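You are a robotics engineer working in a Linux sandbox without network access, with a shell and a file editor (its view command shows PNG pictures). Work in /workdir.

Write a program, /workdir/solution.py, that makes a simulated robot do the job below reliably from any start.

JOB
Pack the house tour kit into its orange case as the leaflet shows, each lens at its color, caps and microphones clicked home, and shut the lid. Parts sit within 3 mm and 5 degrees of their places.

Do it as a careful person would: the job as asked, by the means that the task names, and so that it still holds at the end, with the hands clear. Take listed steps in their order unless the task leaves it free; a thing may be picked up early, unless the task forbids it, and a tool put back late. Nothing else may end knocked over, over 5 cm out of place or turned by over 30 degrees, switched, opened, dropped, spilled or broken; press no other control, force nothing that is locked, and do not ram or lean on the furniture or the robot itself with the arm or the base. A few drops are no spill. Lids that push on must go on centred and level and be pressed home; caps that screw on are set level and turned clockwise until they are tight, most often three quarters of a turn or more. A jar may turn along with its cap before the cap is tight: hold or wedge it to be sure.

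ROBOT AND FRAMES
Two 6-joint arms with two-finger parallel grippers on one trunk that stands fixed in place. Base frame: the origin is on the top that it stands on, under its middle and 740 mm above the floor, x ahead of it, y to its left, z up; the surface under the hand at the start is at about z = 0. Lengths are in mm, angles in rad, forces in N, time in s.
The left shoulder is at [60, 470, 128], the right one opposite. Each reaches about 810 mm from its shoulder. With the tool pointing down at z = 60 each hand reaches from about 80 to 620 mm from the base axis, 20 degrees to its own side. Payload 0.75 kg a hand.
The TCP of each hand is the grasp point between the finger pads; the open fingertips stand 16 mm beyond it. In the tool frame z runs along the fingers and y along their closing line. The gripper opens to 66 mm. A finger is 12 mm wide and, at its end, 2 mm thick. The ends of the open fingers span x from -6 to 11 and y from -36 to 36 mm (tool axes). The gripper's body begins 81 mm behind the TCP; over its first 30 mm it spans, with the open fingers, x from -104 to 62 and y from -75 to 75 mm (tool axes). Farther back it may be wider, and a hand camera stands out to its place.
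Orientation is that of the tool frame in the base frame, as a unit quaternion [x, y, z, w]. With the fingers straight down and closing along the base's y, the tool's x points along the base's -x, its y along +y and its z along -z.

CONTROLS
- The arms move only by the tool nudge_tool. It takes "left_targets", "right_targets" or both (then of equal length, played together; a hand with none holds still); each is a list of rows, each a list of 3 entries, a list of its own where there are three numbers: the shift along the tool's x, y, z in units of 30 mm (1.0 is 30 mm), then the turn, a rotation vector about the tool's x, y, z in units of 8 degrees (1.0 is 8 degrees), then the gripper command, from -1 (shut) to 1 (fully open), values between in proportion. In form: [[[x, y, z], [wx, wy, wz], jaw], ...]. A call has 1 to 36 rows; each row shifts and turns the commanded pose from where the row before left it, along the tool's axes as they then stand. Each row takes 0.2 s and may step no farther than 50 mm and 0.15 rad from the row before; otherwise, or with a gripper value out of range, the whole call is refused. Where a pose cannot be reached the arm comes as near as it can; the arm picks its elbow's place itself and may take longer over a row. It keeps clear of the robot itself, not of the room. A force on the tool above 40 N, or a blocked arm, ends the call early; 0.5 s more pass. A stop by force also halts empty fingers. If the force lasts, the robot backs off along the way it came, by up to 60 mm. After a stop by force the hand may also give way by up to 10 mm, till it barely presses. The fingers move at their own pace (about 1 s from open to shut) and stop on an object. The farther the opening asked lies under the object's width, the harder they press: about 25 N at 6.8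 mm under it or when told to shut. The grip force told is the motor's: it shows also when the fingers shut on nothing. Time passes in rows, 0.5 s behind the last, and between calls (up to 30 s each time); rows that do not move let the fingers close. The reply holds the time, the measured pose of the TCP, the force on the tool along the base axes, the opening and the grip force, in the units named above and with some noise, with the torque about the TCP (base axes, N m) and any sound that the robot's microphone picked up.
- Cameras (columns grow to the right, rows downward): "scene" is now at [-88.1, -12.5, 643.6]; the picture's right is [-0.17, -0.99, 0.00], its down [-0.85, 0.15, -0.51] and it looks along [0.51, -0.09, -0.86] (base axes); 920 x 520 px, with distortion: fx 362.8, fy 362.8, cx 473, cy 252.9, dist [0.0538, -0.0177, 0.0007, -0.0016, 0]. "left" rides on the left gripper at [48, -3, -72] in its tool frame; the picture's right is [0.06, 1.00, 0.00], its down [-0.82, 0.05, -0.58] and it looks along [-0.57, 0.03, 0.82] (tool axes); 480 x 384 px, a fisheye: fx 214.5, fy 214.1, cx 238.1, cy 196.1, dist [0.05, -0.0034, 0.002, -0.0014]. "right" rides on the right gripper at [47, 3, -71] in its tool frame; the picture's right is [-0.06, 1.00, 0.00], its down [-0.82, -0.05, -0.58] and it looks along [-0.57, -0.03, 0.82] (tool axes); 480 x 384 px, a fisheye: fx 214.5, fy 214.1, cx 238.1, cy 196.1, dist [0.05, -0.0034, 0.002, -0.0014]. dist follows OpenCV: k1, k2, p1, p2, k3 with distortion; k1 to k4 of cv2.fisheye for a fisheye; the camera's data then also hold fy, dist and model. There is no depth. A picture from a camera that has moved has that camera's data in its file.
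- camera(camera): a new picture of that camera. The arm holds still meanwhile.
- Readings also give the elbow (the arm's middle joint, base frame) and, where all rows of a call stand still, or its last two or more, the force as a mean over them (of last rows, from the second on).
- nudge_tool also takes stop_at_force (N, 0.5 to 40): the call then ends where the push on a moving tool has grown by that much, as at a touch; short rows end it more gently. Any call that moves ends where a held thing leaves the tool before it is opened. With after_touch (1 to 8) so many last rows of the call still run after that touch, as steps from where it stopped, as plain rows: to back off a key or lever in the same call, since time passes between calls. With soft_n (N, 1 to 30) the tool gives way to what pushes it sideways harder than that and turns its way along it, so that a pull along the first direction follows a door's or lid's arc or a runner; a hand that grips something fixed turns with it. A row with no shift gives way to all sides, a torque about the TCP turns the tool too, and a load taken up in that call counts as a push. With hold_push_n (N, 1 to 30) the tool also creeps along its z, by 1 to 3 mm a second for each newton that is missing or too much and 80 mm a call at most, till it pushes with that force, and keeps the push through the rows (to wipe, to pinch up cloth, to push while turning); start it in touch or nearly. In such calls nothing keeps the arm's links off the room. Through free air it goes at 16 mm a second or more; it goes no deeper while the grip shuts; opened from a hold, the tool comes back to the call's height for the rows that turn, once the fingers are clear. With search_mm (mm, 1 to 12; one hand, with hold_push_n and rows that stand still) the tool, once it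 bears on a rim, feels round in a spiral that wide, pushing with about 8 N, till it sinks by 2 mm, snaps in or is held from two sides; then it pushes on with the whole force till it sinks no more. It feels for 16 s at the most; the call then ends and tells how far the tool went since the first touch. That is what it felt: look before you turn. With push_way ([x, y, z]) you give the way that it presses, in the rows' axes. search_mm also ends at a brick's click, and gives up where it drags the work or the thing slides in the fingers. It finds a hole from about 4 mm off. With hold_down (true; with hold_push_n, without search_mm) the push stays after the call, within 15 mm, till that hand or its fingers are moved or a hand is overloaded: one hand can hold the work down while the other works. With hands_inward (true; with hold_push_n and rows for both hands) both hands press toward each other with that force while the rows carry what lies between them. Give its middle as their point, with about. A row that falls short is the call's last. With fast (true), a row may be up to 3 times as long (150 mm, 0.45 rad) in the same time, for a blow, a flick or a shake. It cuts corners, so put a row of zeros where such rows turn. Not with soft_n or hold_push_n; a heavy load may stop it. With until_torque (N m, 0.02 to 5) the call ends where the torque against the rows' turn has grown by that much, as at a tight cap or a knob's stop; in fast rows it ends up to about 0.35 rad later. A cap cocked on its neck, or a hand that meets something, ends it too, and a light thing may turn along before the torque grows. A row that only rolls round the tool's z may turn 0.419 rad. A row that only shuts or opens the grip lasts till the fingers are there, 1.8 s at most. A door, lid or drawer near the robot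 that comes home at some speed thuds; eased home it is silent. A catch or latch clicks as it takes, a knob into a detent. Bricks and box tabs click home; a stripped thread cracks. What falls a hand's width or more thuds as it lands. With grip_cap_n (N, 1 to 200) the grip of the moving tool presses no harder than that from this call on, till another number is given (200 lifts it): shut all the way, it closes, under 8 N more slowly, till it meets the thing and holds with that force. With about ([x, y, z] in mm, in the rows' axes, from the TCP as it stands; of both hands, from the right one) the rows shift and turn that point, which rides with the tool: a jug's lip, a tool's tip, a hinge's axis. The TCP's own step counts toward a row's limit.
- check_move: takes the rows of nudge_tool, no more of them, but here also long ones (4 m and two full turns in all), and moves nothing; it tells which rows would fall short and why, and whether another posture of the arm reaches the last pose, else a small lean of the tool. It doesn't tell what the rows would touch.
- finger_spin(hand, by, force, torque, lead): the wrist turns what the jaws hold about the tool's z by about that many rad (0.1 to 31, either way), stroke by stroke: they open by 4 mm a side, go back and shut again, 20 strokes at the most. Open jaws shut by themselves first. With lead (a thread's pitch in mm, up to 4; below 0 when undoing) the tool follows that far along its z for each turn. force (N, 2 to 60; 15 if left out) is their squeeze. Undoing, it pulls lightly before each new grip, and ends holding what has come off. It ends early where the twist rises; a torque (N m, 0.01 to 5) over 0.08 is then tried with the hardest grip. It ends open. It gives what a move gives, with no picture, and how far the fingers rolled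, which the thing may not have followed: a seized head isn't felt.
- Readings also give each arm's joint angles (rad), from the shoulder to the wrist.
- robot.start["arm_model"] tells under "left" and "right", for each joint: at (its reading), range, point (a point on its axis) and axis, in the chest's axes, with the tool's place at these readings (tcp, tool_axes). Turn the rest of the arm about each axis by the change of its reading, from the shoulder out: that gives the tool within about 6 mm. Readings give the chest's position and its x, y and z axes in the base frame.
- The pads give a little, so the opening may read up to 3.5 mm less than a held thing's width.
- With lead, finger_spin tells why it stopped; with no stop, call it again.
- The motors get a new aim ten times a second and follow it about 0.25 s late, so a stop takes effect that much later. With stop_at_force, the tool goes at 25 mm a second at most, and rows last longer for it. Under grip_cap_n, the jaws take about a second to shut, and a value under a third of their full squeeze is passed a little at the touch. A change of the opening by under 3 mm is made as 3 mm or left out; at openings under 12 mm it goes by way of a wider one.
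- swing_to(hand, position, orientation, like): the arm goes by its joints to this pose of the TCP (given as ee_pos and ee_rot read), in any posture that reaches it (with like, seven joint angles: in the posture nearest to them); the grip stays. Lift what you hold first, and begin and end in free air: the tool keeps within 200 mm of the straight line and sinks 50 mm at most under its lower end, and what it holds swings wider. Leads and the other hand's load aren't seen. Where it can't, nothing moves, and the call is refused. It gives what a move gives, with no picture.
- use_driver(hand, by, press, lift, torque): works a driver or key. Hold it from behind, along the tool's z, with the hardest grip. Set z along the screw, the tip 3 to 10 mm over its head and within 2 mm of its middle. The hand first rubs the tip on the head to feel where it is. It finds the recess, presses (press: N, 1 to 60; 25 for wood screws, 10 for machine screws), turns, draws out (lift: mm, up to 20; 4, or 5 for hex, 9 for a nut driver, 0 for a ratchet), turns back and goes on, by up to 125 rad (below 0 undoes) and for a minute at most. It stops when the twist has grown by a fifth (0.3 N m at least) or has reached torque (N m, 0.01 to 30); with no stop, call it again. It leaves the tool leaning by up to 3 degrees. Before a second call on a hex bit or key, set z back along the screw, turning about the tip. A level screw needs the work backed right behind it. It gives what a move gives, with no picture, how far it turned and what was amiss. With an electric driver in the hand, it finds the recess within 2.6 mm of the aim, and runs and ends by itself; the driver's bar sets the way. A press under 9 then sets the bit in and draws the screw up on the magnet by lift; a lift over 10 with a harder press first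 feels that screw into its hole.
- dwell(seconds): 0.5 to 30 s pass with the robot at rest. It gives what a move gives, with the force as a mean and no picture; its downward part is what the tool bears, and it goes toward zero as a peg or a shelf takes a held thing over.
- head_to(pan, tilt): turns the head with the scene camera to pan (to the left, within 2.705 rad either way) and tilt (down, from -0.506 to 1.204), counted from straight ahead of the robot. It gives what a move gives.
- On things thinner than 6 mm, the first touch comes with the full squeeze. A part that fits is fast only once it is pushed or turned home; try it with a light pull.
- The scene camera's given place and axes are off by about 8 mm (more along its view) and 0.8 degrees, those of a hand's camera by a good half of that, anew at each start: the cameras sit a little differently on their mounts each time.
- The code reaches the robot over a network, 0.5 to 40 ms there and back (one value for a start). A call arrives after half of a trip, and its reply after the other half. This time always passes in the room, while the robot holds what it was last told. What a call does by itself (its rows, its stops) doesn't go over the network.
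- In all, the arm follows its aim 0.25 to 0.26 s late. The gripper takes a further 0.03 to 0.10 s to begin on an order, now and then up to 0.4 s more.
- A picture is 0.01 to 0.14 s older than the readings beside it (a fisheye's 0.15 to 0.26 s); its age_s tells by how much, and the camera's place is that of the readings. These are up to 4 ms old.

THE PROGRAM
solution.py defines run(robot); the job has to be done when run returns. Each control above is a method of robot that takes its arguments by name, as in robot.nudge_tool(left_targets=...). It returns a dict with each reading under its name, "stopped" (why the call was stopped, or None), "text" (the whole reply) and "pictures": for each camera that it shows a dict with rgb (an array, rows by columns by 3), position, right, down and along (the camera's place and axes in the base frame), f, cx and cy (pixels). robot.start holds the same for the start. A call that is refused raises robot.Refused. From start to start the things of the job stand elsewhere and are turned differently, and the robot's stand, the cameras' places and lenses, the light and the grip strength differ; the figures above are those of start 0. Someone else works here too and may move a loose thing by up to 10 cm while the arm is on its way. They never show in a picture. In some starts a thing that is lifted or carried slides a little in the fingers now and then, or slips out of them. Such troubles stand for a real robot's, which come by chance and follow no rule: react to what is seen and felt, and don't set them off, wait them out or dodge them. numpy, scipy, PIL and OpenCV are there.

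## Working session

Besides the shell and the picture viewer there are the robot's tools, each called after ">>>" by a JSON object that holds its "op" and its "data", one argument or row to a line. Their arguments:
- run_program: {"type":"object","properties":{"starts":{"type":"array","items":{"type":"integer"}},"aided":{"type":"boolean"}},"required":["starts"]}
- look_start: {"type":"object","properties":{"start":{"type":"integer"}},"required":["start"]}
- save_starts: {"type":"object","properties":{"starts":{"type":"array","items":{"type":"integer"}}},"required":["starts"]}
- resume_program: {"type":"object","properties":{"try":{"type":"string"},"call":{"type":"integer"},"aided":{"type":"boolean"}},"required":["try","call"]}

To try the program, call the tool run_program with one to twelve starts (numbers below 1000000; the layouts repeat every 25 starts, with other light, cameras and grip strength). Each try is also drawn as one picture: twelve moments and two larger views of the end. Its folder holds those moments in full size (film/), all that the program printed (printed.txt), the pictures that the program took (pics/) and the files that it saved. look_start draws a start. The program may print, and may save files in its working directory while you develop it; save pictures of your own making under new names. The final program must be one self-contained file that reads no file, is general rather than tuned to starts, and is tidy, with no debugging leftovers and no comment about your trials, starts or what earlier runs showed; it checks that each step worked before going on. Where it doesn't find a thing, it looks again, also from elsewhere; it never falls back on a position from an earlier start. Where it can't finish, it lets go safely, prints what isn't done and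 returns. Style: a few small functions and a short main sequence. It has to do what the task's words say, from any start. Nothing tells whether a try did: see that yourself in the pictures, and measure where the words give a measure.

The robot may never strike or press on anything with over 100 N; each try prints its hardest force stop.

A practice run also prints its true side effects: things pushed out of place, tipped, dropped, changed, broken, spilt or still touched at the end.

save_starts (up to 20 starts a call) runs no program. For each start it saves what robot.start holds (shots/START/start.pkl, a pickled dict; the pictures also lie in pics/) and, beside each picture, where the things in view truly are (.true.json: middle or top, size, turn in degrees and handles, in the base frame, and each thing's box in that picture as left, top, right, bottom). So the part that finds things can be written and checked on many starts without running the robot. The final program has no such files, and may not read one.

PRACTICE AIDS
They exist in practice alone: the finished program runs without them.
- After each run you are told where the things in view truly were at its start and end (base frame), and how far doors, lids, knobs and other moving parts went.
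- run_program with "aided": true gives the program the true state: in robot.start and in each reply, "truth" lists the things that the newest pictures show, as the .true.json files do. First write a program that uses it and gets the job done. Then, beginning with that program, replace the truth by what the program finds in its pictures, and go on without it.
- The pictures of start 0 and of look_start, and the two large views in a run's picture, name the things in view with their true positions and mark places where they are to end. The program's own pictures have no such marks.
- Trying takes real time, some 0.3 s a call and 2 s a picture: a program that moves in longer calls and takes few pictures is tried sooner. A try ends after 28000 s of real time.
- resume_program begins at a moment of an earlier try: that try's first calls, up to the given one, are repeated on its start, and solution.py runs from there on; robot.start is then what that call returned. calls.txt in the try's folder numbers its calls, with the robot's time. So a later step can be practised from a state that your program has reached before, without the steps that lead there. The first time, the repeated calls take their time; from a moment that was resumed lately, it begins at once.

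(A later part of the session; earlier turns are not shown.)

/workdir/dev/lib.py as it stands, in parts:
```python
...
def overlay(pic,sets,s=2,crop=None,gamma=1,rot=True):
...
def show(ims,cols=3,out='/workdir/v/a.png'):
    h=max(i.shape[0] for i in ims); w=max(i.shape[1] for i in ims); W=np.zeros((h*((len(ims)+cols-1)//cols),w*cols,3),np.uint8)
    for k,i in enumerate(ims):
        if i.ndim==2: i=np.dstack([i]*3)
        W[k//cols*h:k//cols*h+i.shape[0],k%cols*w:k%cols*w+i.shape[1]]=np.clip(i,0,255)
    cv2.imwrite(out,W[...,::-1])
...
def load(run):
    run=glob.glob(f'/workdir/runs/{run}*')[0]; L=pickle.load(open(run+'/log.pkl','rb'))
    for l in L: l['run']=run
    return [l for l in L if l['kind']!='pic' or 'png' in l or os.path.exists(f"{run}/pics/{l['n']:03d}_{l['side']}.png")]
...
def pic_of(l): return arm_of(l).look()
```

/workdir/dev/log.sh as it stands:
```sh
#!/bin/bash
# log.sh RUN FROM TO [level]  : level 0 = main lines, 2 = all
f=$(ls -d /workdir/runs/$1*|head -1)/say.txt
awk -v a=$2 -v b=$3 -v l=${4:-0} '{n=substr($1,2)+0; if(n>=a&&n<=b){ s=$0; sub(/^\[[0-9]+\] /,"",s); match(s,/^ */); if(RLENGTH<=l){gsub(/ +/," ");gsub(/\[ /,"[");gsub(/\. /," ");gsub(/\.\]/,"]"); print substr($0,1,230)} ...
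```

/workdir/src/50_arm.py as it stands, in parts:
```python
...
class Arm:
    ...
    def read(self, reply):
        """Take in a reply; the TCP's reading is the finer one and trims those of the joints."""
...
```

>>> {"op": "run_program", "data": {
  "starts": [7,3,19,13,4],
  "aided": true
}}

```text
start 7: the program ran to its end; ended at 151 s after 64 calls; force stops 0; side effects: none; picture: runs/021_start7/film.png
truly, at the start (base frame, mm): orange kit case middle [345.0, 24.0, 18.0], turned -89.0 degrees; blue lens middle [76.0, 257.0, 17.0], turned 142.0 degrees; green lens middle [158.0, 310.0, 15.0], turned -98.0 degrees; red lens middle [115.0, 121.0, 21.0], turned 171.0 degrees; microphone charger middle [338.0, -425.0, 13.0], turned -55.0 degrees; camera battery middle [487.0, -295.0, 20.0], turned -2.0 degrees; camera battery middle [212.0, -108.0, 20.0], turned -155.0 degrees; video light middle [249.0, -210.0, 21.0], turned -178.0 degrees; tour camera middle [325.0, -258.0, 21.0], turned -6.0 degrees; folded tripod middle [399.0, 384.0, 14.0], turned 85.0 degrees; lens cap middle [265.0, 220.0, 6.0], turned 173.0 degrees; lens cap middle [341.0, 288.0, 6.0], turned -72.0 degrees; lens cap middle [255.0, 389.0, 6.0], turned 15.0 degrees; clip microphone middle [132.0, -299.0, 7.0], turned -93.0 degrees; clip microphone middle [219.0, -400.0, 7.0], turned 100.0 degrees; kit case lid middle [484.0, 26.0, 122.0], turned to 105.0 degrees (shut 0.0, open 105.0)
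truly, at the end (base frame, mm): orange kit case middle [345.0, 24.0, 18.0], turned -89.0 degrees; blue lens middle [76.0, 257.0, 17.0], turned 142.0 degrees; green lens middle [158.0, 310.0, 15.0], turned -98.0 degrees; red lens middle [115.0, 121.0, 21.0], turned 171.0 degrees; microphone charger middle [338.0, -425.0, 13.0], turned -55.0 degrees; camera battery middle [487.0, -295.0, 20.0], turned -2.0 degrees; camera battery middle [212.0, -108.0, 20.0], turned -155.0 degrees; video light middle [249.0, -210.0, 21.0], turned -178.0 degrees; tour camera middle [325.0, -258.0, 21.0], turned -6.0 degrees; folded tripod middle [399.0, 384.0, 14.0], turned 85.0 degrees; lens cap middle [265.0, 220.0, 6.0], turned 173.0 degrees; lens cap middle [341.0, 288.0, 6.0], turned -72.0 degrees; lens cap middle [255.0, 389.0, 6.0], turned 15.0 degrees; clip microphone middle [132.0, -299.0, 7.0], turned -93.0 degrees; clip microphone middle [219.0, -400.0, 7.0], turned 100.0 degrees; leaflet middle [604.0, 307.0, 133.0], turned -90.0 degrees
truly, parts that move: kit case lid turns from 0 (shut) to 105 (open) degrees: 105 at the start, -0 to 105 on the way, -0 at the end
64 calls 151 s 234 real 19 cpu

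start 3: the program ran to its end; ended at 139 s after 63 calls; force stops 0; side effects: none; picture: runs/021_start3/film.png
truly, at the start (base frame, mm): orange kit case middle [393.0, 11.0, 18.0], turned -10.0 degrees; blue lens middle [237.0, 244.0, 17.0], turned -138.0 degrees; green lens middle [385.0, 347.0, 15.0], turned 39.0 degrees; red lens middle [163.0, 105.0, 21.0], turned -164.0 degrees; microphone charger middle [358.0, -254.0, 13.0], turned 87.0 degrees; camera battery middle [100.0, -151.0, 20.0], turned 134.0 degrees; camera battery middle [194.0, -135.0, 20.0], turned -136.0 degrees; video light middle [552.0, -162.0, 21.0], turned 142.0 degrees; tour camera middle [400.0, -398.0, 21.0], turned 28.0 degrees; folded tripod middle [424.0, 220.0, 14.0], turned -59.0 degrees; lens cap middle [282.0, 172.0, 6.0], turned -90.0 degrees; lens cap middle [343.0, 218.0, 6.0], turned -101.0 degrees; lens cap middle [207.0, 357.0, 6.0], turned 11.0 degrees; clip microphone middle [184.0, -203.0, 7.0], turned -10.0 degrees; clip microphone middle [132.0, -230.0, 7.0], turned -31.0 degrees; kit case lid middle [417.0, 148.0, 122.0], turned to 105.0 degrees (shut 0.0, open 105.0)
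truly, at the end (base frame, mm): orange kit case middle [393.0, 7.0, 18.0], turned -10.0 degrees; blue lens middle [237.0, 244.0, 17.0], turned -138.0 degrees; green lens middle [385.0, 347.0, 15.0], turned 39.0 degrees; red lens middle [163.0, 105.0, 21.0], turned -164.0 degrees; microphone charger middle [358.0, -254.0, 13.0], turned 87.0 degrees; camera battery middle [100.0, -151.0, 20.0], turned 134.0 degrees; camera battery middle [194.0, -135.0, 20.0], turned -136.0 degrees; video light middle [552.0, -162.0, 21.0], turned 142.0 degrees; tour camera middle [400.0, -398.0, 21.0], turned 28.0 degrees; folded tripod middle [424.0, 220.0, 14.0], turned -59.0 degrees; lens cap middle [282.0, 172.0, 6.0], turned -90.0 degrees; lens cap middle [343.0, 218.0, 6.0], turned -101.0 degrees; lens cap middle [207.0, 357.0, 6.0], turned 11.0 degrees; clip microphone middle [184.0, -203.0, 7.0], turned -10.0 degrees; clip microphone middle [132.0, -230.0, 7.0], turned -31.0 degrees; leaflet middle [603.0, 368.0, 133.0], turned -92.0 degrees
truly, parts that move: kit case lid turns from 0 (shut) to 105 (open) degrees: 105 at the start, -0 to 105 on the way, -0 at the end
63 calls 139 s 219 real 19 cpu

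start 19: the program ran to its end; ended at 138 s after 65 calls; force stops 0; side effects: none; picture: runs/021_start19/film.png
truly, at the start (base frame, mm): orange kit case middle [227.0, 94.0, 18.0], turned -4.0 degrees; blue lens middle [115.0, 285.0, 17.0], turned -68.0 degrees; green lens middle [197.0, 274.0, 15.0], turned 144.0 degrees; red lens middle [24.0, 159.0, 21.0], turned 148.0 degrees; microphone charger middle [209.0, -423.0, 13.0], turned -57.0 degrees; camera battery middle [86.0, -330.0, 20.0], turned 10.0 degrees; camera battery middle [241.0, -39.0, 20.0], turned -33.0 degrees; video light middle [150.0, -195.0, 21.0], turned 155.0 degrees; tour camera middle [265.0, -170.0, 21.0], turned -110.0 degrees; folded tripod middle [349.0, 383.0, 14.0], turned 84.0 degrees; lens cap middle [265.0, 247.0, 6.0], turned -54.0 degrees; lens cap middle [346.0, 271.0, 6.0], turned 124.0 degrees; lens cap middle [261.0, 404.0, 6.0], turned -71.0 degrees; clip microphone middle [57.0, -238.0, 7.0], turned 172.0 degrees; clip microphone middle [340.0, -184.0, 7.0], turned 45.0 degrees; kit case lid middle [236.0, 232.0, 122.0], turned to 105.0 degrees (shut 0.0, open 105.0)
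truly, at the end (base frame, mm): orange kit case middle [227.0, 93.0, 18.0], turned -3.0 degrees; blue lens middle [115.0, 285.0, 17.0], turned -68.0 degrees; green lens middle [197.0, 274.0, 15.0], turned 144.0 degrees; red lens middle [24.0, 159.0, 21.0], turned 148.0 degrees; microphone charger middle [209.0, -423.0, 13.0], turned -57.0 degrees; camera battery middle [86.0, -330.0, 20.0], turned 10.0 degrees; camera battery middle [241.0, -39.0, 20.0], turned -33.0 degrees; video light middle [150.0, -195.0, 21.0], turned 155.0 degrees; tour camera middle [265.0, -170.0, 21.0], turned -110.0 degrees; folded tripod middle [349.0, 383.0, 14.0], turned 84.0 degrees; lens cap middle [265.0, 247.0, 6.0], turned -54.0 degrees; lens cap middle [346.0, 271.0, 6.0], turned 124.0 degrees; lens cap middle [261.0, 404.0, 6.0], turned -71.0 degrees; clip microphone middle [57.0, -238.0, 7.0], turned 172.0 degrees; clip microphone middle [340.0, -184.0, 7.0], turned 45.0 degrees; leaflet middle [537.0, 343.0, 133.0], turned -90.0 degrees
truly, parts that move: kit case lid turns from 0 (shut) to 105 (open) degrees: 105 at the start, -0 to 105 on the way, -0 at the end
65 calls 138 s 223 real 17 cpu

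start 13: the program ran to its end; ended at 139 s after 61 calls; force stops 0; side effects: none; picture: runs/021_start13/film.png
truly, at the start (base frame, mm): orange kit case middle [245.0, -51.0, 18.0], turned -92.0 degrees; blue lens middle [137.0, 193.0, 17.0], turned -146.0 degrees; green lens middle [79.0, 308.0, 15.0], turned 2.0 degrees; red lens middle [147.0, 295.0, 21.0], turned 19.0 degrees; microphone charger middle [224.0, -510.0, 13.0], turned -23.0 degrees; camera battery middle [97.0, -147.0, 20.0], turned 121.0 degrees; camera battery middle [186.0, -274.0, 20.0], turned -116.0 degrees; video light middle [354.0, -333.0, 21.0], turned -38.0 degrees; tour camera middle [272.0, -291.0, 21.0], turned 131.0 degrees; folded tripod middle [327.0, 237.0, 14.0], turned 94.0 degrees; lens cap middle [261.0, 189.0, 6.0], turned -46.0 degrees; lens cap middle [223.0, 279.0, 6.0], turned -30.0 degrees; lens cap middle [226.0, 348.0, 6.0], turned 90.0 degrees; clip microphone middle [-36.0, -253.0, 7.0], turned 174.0 degrees; clip microphone middle [183.0, -430.0, 7.0], turned -163.0 degrees; kit case lid middle [384.0, -56.0, 122.0], turned to 105.0 degrees (shut 0.0, open 105.0)
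truly, at the end (base frame, mm): orange kit case middle [245.0, -52.0, 18.0], turned -92.0 degrees; blue lens middle [137.0, 193.0, 17.0], turned -146.0 degrees; green lens middle [79.0, 308.0, 15.0], turned 2.0 degrees; red lens middle [147.0, 295.0, 21.0], turned 19.0 degrees; microphone charger middle [224.0, -510.0, 13.0], turned -23.0 degrees; camera battery middle [97.0, -147.0, 20.0], turned 121.0 degrees; camera battery middle [186.0, -274.0, 20.0], turned -116.0 degrees; video light middle [354.0, -333.0, 21.0], turned -38.0 degrees; tour camera middle [272.0, -291.0, 21.0], turned 131.0 degrees; folded tripod middle [327.0, 237.0, 14.0], turned 94.0 degrees; lens cap middle [261.0, 189.0, 6.0], turned -46.0 degrees; lens cap middle [223.0, 279.0, 6.0], turned -30.0 degrees; lens cap middle [226.0, 348.0, 6.0], turned 90.0 degrees; clip microphone middle [-36.0, -253.0, 7.0], turned 174.0 degrees; clip microphone middle [183.0, -430.0, 7.0], turned -163.0 degrees; leaflet middle [471.0, 309.0, 133.0], turned -92.0 degrees
truly, parts that move: kit case lid turns from 0 (shut) to 105 (open) degrees: 105 at the start, -0 to 105 on the way, -0 at the end
61 calls 139 s 220 real 18 cpu

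start 4: the program ran to its end; ended at 146 s after 60 calls; force stops 0; side effects: none; picture: runs/021_start4/film.png
truly, at the start (base frame, mm): orange kit case middle [206.0, 29.0, 18.0], turned -80.0 degrees; blue lens middle [163.0, 222.0, 17.0], turned -100.0 degrees; green lens middle [205.0, 414.0, 15.0], turned -97.0 degrees; red lens middle [20.0, 106.0, 21.0], turned -176.0 degrees; microphone charger middle [284.0, -369.0, 13.0], turned 14.0 degrees; camera battery middle [201.0, -304.0, 20.0], turned -144.0 degrees; camera battery middle [171.0, -191.0, 20.0], turned 47.0 degrees; video light middle [505.0, -188.0, 21.0], turned -147.0 degrees; tour camera middle [382.0, -106.0, 21.0], turned -74.0 degrees; folded tripod middle [373.0, 395.0, 14.0], turned 88.0 degrees; lens cap middle [396.0, 151.0, 6.0], turned 58.0 degrees; lens cap middle [231.0, 328.0, 6.0], turned 16.0 degrees; lens cap middle [274.0, 471.0, 6.0], turned 44.0 degrees; clip microphone middle [379.0, -240.0, 7.0], turned 10.0 degrees; clip microphone middle [74.0, -339.0, 7.0], turned 5.0 degrees; kit case lid middle [343.0, 52.0, 122.0], turned to 105.0 degrees (shut 0.0, open 105.0)
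truly, at the end (base frame, mm): orange kit case middle [207.0, 29.0, 18.0], turned -81.0 degrees; blue lens middle [163.0, 222.0, 17.0], turned -100.0 degrees; green lens middle [205.0, 414.0, 15.0], turned -97.0 degrees; red lens middle [20.0, 106.0, 21.0], turned -176.0 degrees; microphone charger middle [284.0, -369.0, 13.0], turned 14.0 degrees; camera battery middle [201.0, -304.0, 20.0], turned -144.0 degrees; camera battery middle [171.0, -191.0, 20.0], turned 47.0 degrees; video light middle [505.0, -188.0, 21.0], turned -147.0 degrees; tour camera middle [382.0, -106.0, 21.0], turned -74.0 degrees; folded tripod middle [373.0, 395.0, 14.0], turned 88.0 degrees; lens cap middle [396.0, 151.0, 6.0], turned 58.0 degrees; lens cap middle [231.0, 328.0, 6.0], turned 16.0 degrees; lens cap middle [274.0, 471.0, 6.0], turned 44.0 degrees; clip microphone middle [379.0, -240.0, 7.0], turned 10.0 degrees; clip microphone middle [74.0, -339.0, 7.0], turned 5.0 degrees; leaflet middle [547.0, 396.0, 133.0], turned -91.0 degrees
truly, parts that move: kit case lid turns from 0 (shut) to 105 (open) degrees: 105 at the start, -0 to 105 on the way, -0 at the end
60 calls 146 s 222 real 19 cpu
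```

```bash
cd /workdir; for s in 7 3 19 13 4; do echo $s; r=021_start$s; dev/log.sh $r 36 999 3 | grep -v ' sink .*[0-9] $' | cut -c1-150|tr '\n' ';'; dev/log.sh $r 36 999 3 | grep sink | tail -5 | tr '\n' ';'; echo; done; python3 - <<'E'
exec(open('/workdir/dev/all.py').read())
ims=[]
for s in (7,3,19,4):
    L=[l for l in load(f'021_start{s}') if l['kind']=='pic' and l['tag']=='shut_lid']
    ims+=[overlay(pic_of(l),[],s=.8)[:,20:-20] for l in L[-5:]]
show(ims,5)
E
```

```text
7
[39] lid 0.45 [3 2.4 -1.7];[40] home [1.2 -0.3 -9.6];[41] home [2.1 1 -4.1];[42] home [0.6 0.6 -3 ];[46] tab 60.1;[48] lid [2.5 1.4 0.5] 59.7 22.1;[50] lid [3.1 1.2 2.9] 59.7 ce: 21.6;[52] lid [-0.1 0.9 0.9] 59.7 21.8;[57] sink 10.0 [-1.5 -0.1 -11.4] -2.0 heard: click;[58] lid end [-0.8 -101.2 55.7] 59.7;[60] 0.1;[44] sink 7.3 [0.1 -0.9 -7.8] -0.5 ;[54] sink 2.5 [-0.5 -0.1 -4.4] -2.3 ;[55] sink 5.0 [-0.9 0.1 -7 ] -2.1 ;[56] sink 7.5 [-1.2 -0 -9 ] -0.7 ;[57] sink 10.0 [-1.5 -0.1 -11.4] -2.0 heard: click;
3
[37] right 0.8 2.0 [1.8 0.6 -0.5 -6.1 0.2 -1.3];[37] leaflet [512.1 365.5 0 ];[37] stock 0 [('charger', 0.95, 'E 4 -5 0 y-0'), ('battery', 0.98, 'E 4 -5 0 y1'), ('battery', 0.95, 'E 3 -4 0 y-4'), ('cap', 0.93, 'E 3 -5 0 y0'), (';[37] sweep 1 10.15 67.5 75.0;[37] lowest 3;[40] lid 0.85 [1.7 1.1 -0.5];[41] home [0.1 0.4 -6 ];[42] home [-1 0.3 -2.2];[46] tab 59.8;[48] lid [-0.4 0.1 -2.5] 59.8 0.1;[50] lid [-0.1 1 -2.4] 59.8 ft_joint angles: [-0.103, -0.464, 0.0, 1.749, -0.058, 1.831, 0.007];[52] lid [-0 2 6.1] 59.9 .2;[56] sink 7.5 [-0 -1.7 -9.9] 0.7 heard: click;[57] lid end [0.1 -99.4 62.3] 59.8;[59] 1;[43] sink 4.0 [0.3 0.4 -1.5] 0.8 ;[44] sink 8.0 [0.3 -0 -9.1] 0.1 ;[54] sink 2.5 [-0 -0.4 -3 ] 1.9 ;[55] sink 5.0 [-0.1 -1.3 -6.7] 1.4 ;[56] sink 7.5 [-0 -1.7 -9.9] 0.7 heard: click;
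19
[38] right 0.88 2.6 [2.8 0.3 0.2 -5.6 -1.9 0.3];[38] leaflet [434.5 347.5 0 ];[38] stock 0 [('charger', 0.94, 'E 4 0 0 y0'), ('battery', 0.99, 'E 2 -2 0 y2'), ('camera', 0.95, 'E -0 1 0 y2'), ('battery', 0.98, 'E -4 2 0 y-4'), (;[38] sweep 0 4.72 -45.0 7.5;[38] lowest 3;[42] lid 0.86 [-0.1 1.7 -0.2];[43] home [0.4 0.3 -1.6];[48] tab 59.8;[50] lid [0.7 1.1 -1.8] 59.8 eft_joint angles: [0.962, -0.239, 0.0, 1.881, 0.305, 1.082, -0.735];[52] lid [0 0.8 -3.2] 59.8 e: 33.3;[54] lid [-0.1 3 -5.2] 59.6 e: 33.0;[58] sink 7.5 [0.6 -1.3 -4.5] -0.1 heard: click;[59] lid end [0.3 -97.7 56.6] 59.6;[61] 0;[45] sink 8.0 [0.2 -0.3 -7.6] 0.0 ;[46] sink 9.2 [-0.1 -0.2 -9.3] -0.3 ;[56] sink 2.5 [-0 -0.1 -0.4] 0.0 ;[57] sink 5.0 [0.1 -0.8 -2.3] 0.5 ;[58] sink 7.5 [0.6 -1.3 -4.5] -0.1 heard: click;
13
[38] lid 0.86 [2 -1.8 -2.1];[39] home [-0.3 0.9 -0.9];[43] tab 59.8;[45] lid [-0.9 0.5 0.8] 59.8 .0;[47] lid [0.6 0.5 2.5] 59.8 .0;[49] lid [-1.5 0.3 -0.1] 59.8 0.1;[54] sink 10.0 [-1.2 -0 -9 ] 0.6 heard: click;[55] lid end [-0.1 -102.5 57 ] 59.8;[57] ;[41] sink 8.0 [0.1 -0.3 -8.7] -1.2 ;[51] sink 2.5 [-0.2 -0.1 -2 ] 0.8 ;[52] sink 5.0 [-0.6 -0.1 -4.9] 0.1 ;[53] sink 7.5 [-0.8 -0.1 -6.6] -0.9 ;[54] sink 10.0 [-1.2 -0 -9 ] 0.6 heard: click;
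4
[40] lid 0.81 [2 -1.5 3.9];[41] home [-1.9 -1.8 -2.8];[42] home [-0.2 -0.8 -3 ];[46] tab 59.8;[48] lid [3 0.9 0.9] 59.8 ;[50] lid [-1 0.2 -0.8] 59.8 .1;[52] lid [1.3 0.4 -0.4] 59.8 ;[54] lid end [0.1 -85.1 112.1] 59.8;[56] ight_joint angles: [-0.072, -0.459, 0.0, 1.745, -0.058, 1.798, -0.014];[43] sink 4.0 [-0.1 0.1 -4 ] 0.6 ;[44] sink 7.0 [-0.2 0.5 -6.3] -0.3 ;
```

View /workdir/v/a.png

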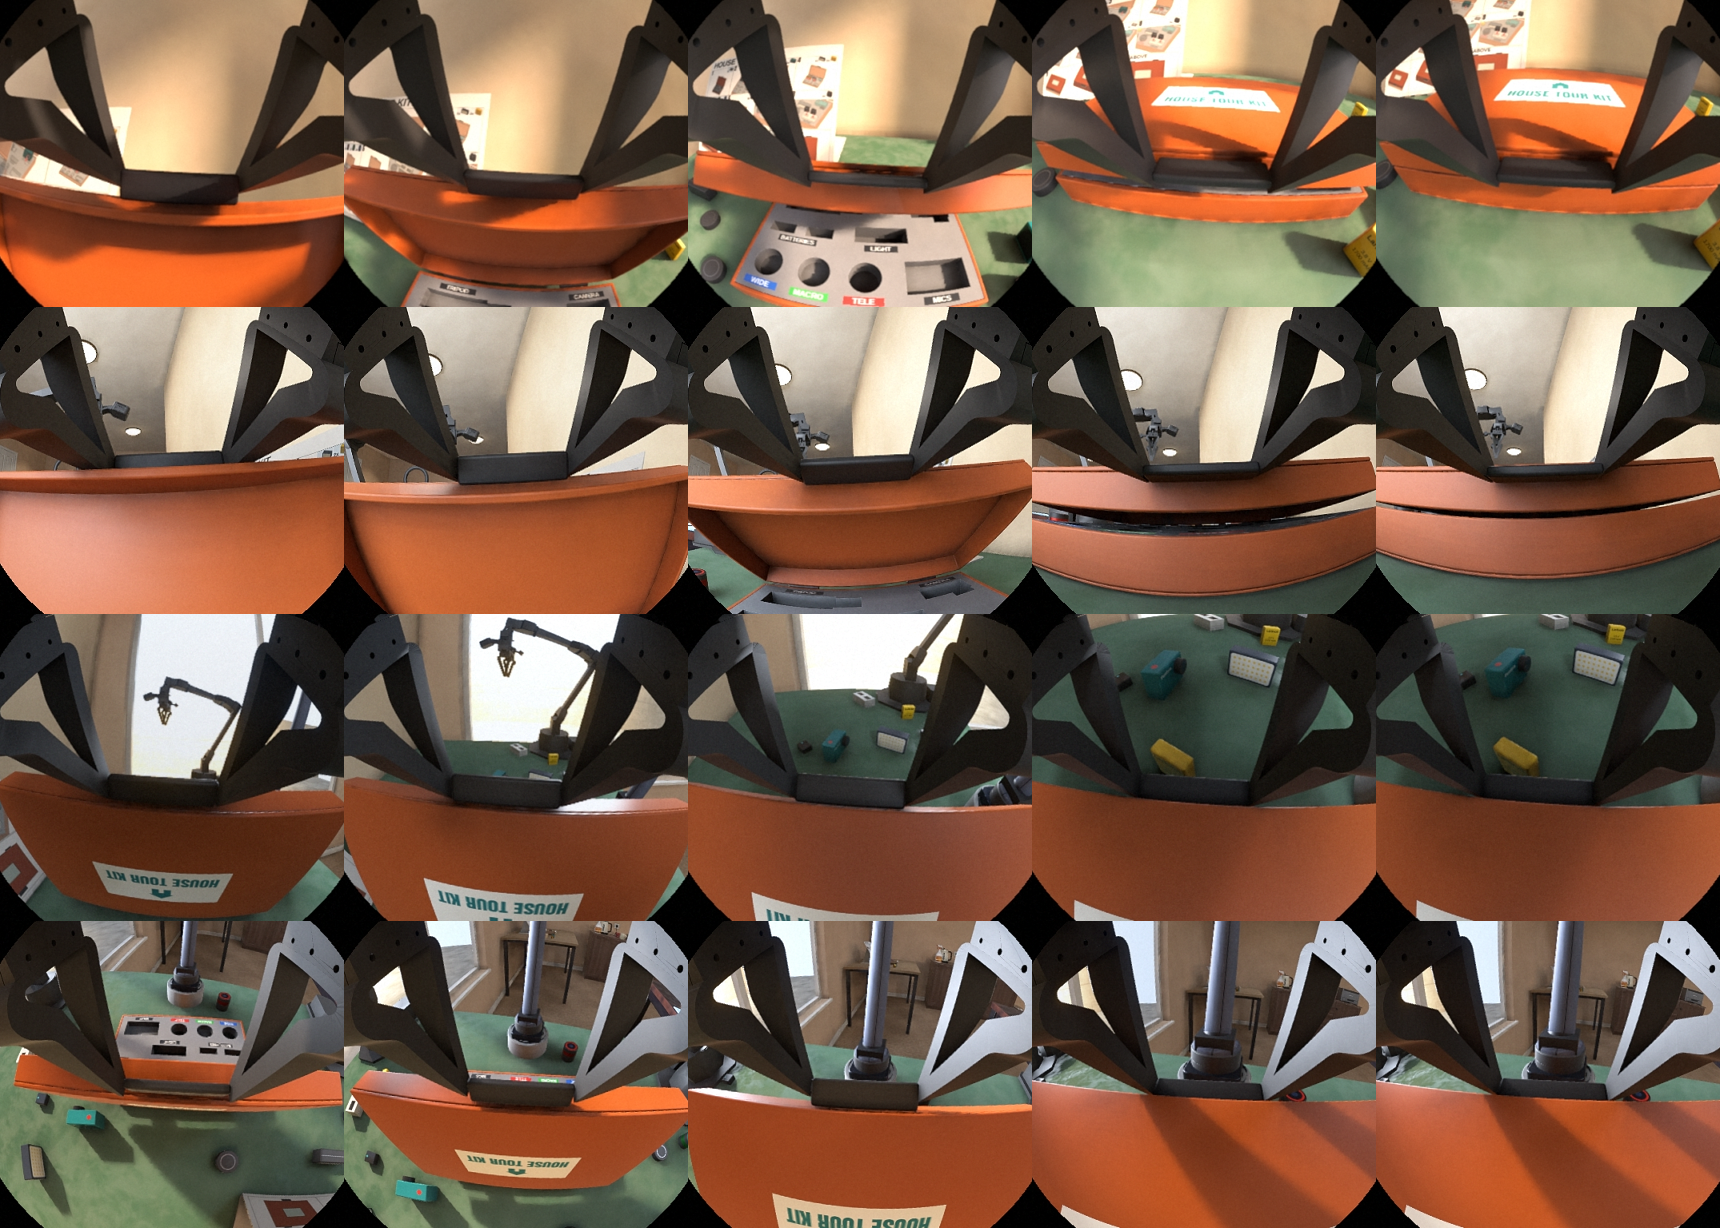

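```bash
cd /workdir && wc -l src/* && cat build.py
```

```text
   99 src/10_geometry.py
  119 src/20_shapes.py
  133 src/30_kit.py
  136 src/40_pictures.py
  181 src/45_finding.py
  204 src/50_arm.py
  132 src/55_room.py
   83 src/60_calibration.py
  229 src/70_bench.py
   82 src/75_planning.py
  185 src/80_handling.py
   63 src/85_lid.py
   60 src/90_main.py
 1706 total
import sys,glob
s='\n\n'.join(open(f).read() for f in sorted(glob.glob('/workdir/src/*.py')))
if len(sys.argv)==1: s=''.join(l for l in s.splitlines(True) if '#DBG' not in l)
for f in sys.argv[1:]: s+='\n\n'+open('/workdir/dev/'+f+'.py').read()
open('/workdir/solution.py','w').write(s); compile(s,'solution.py','exec'); print(len(s.splitlines()),'lines')
```

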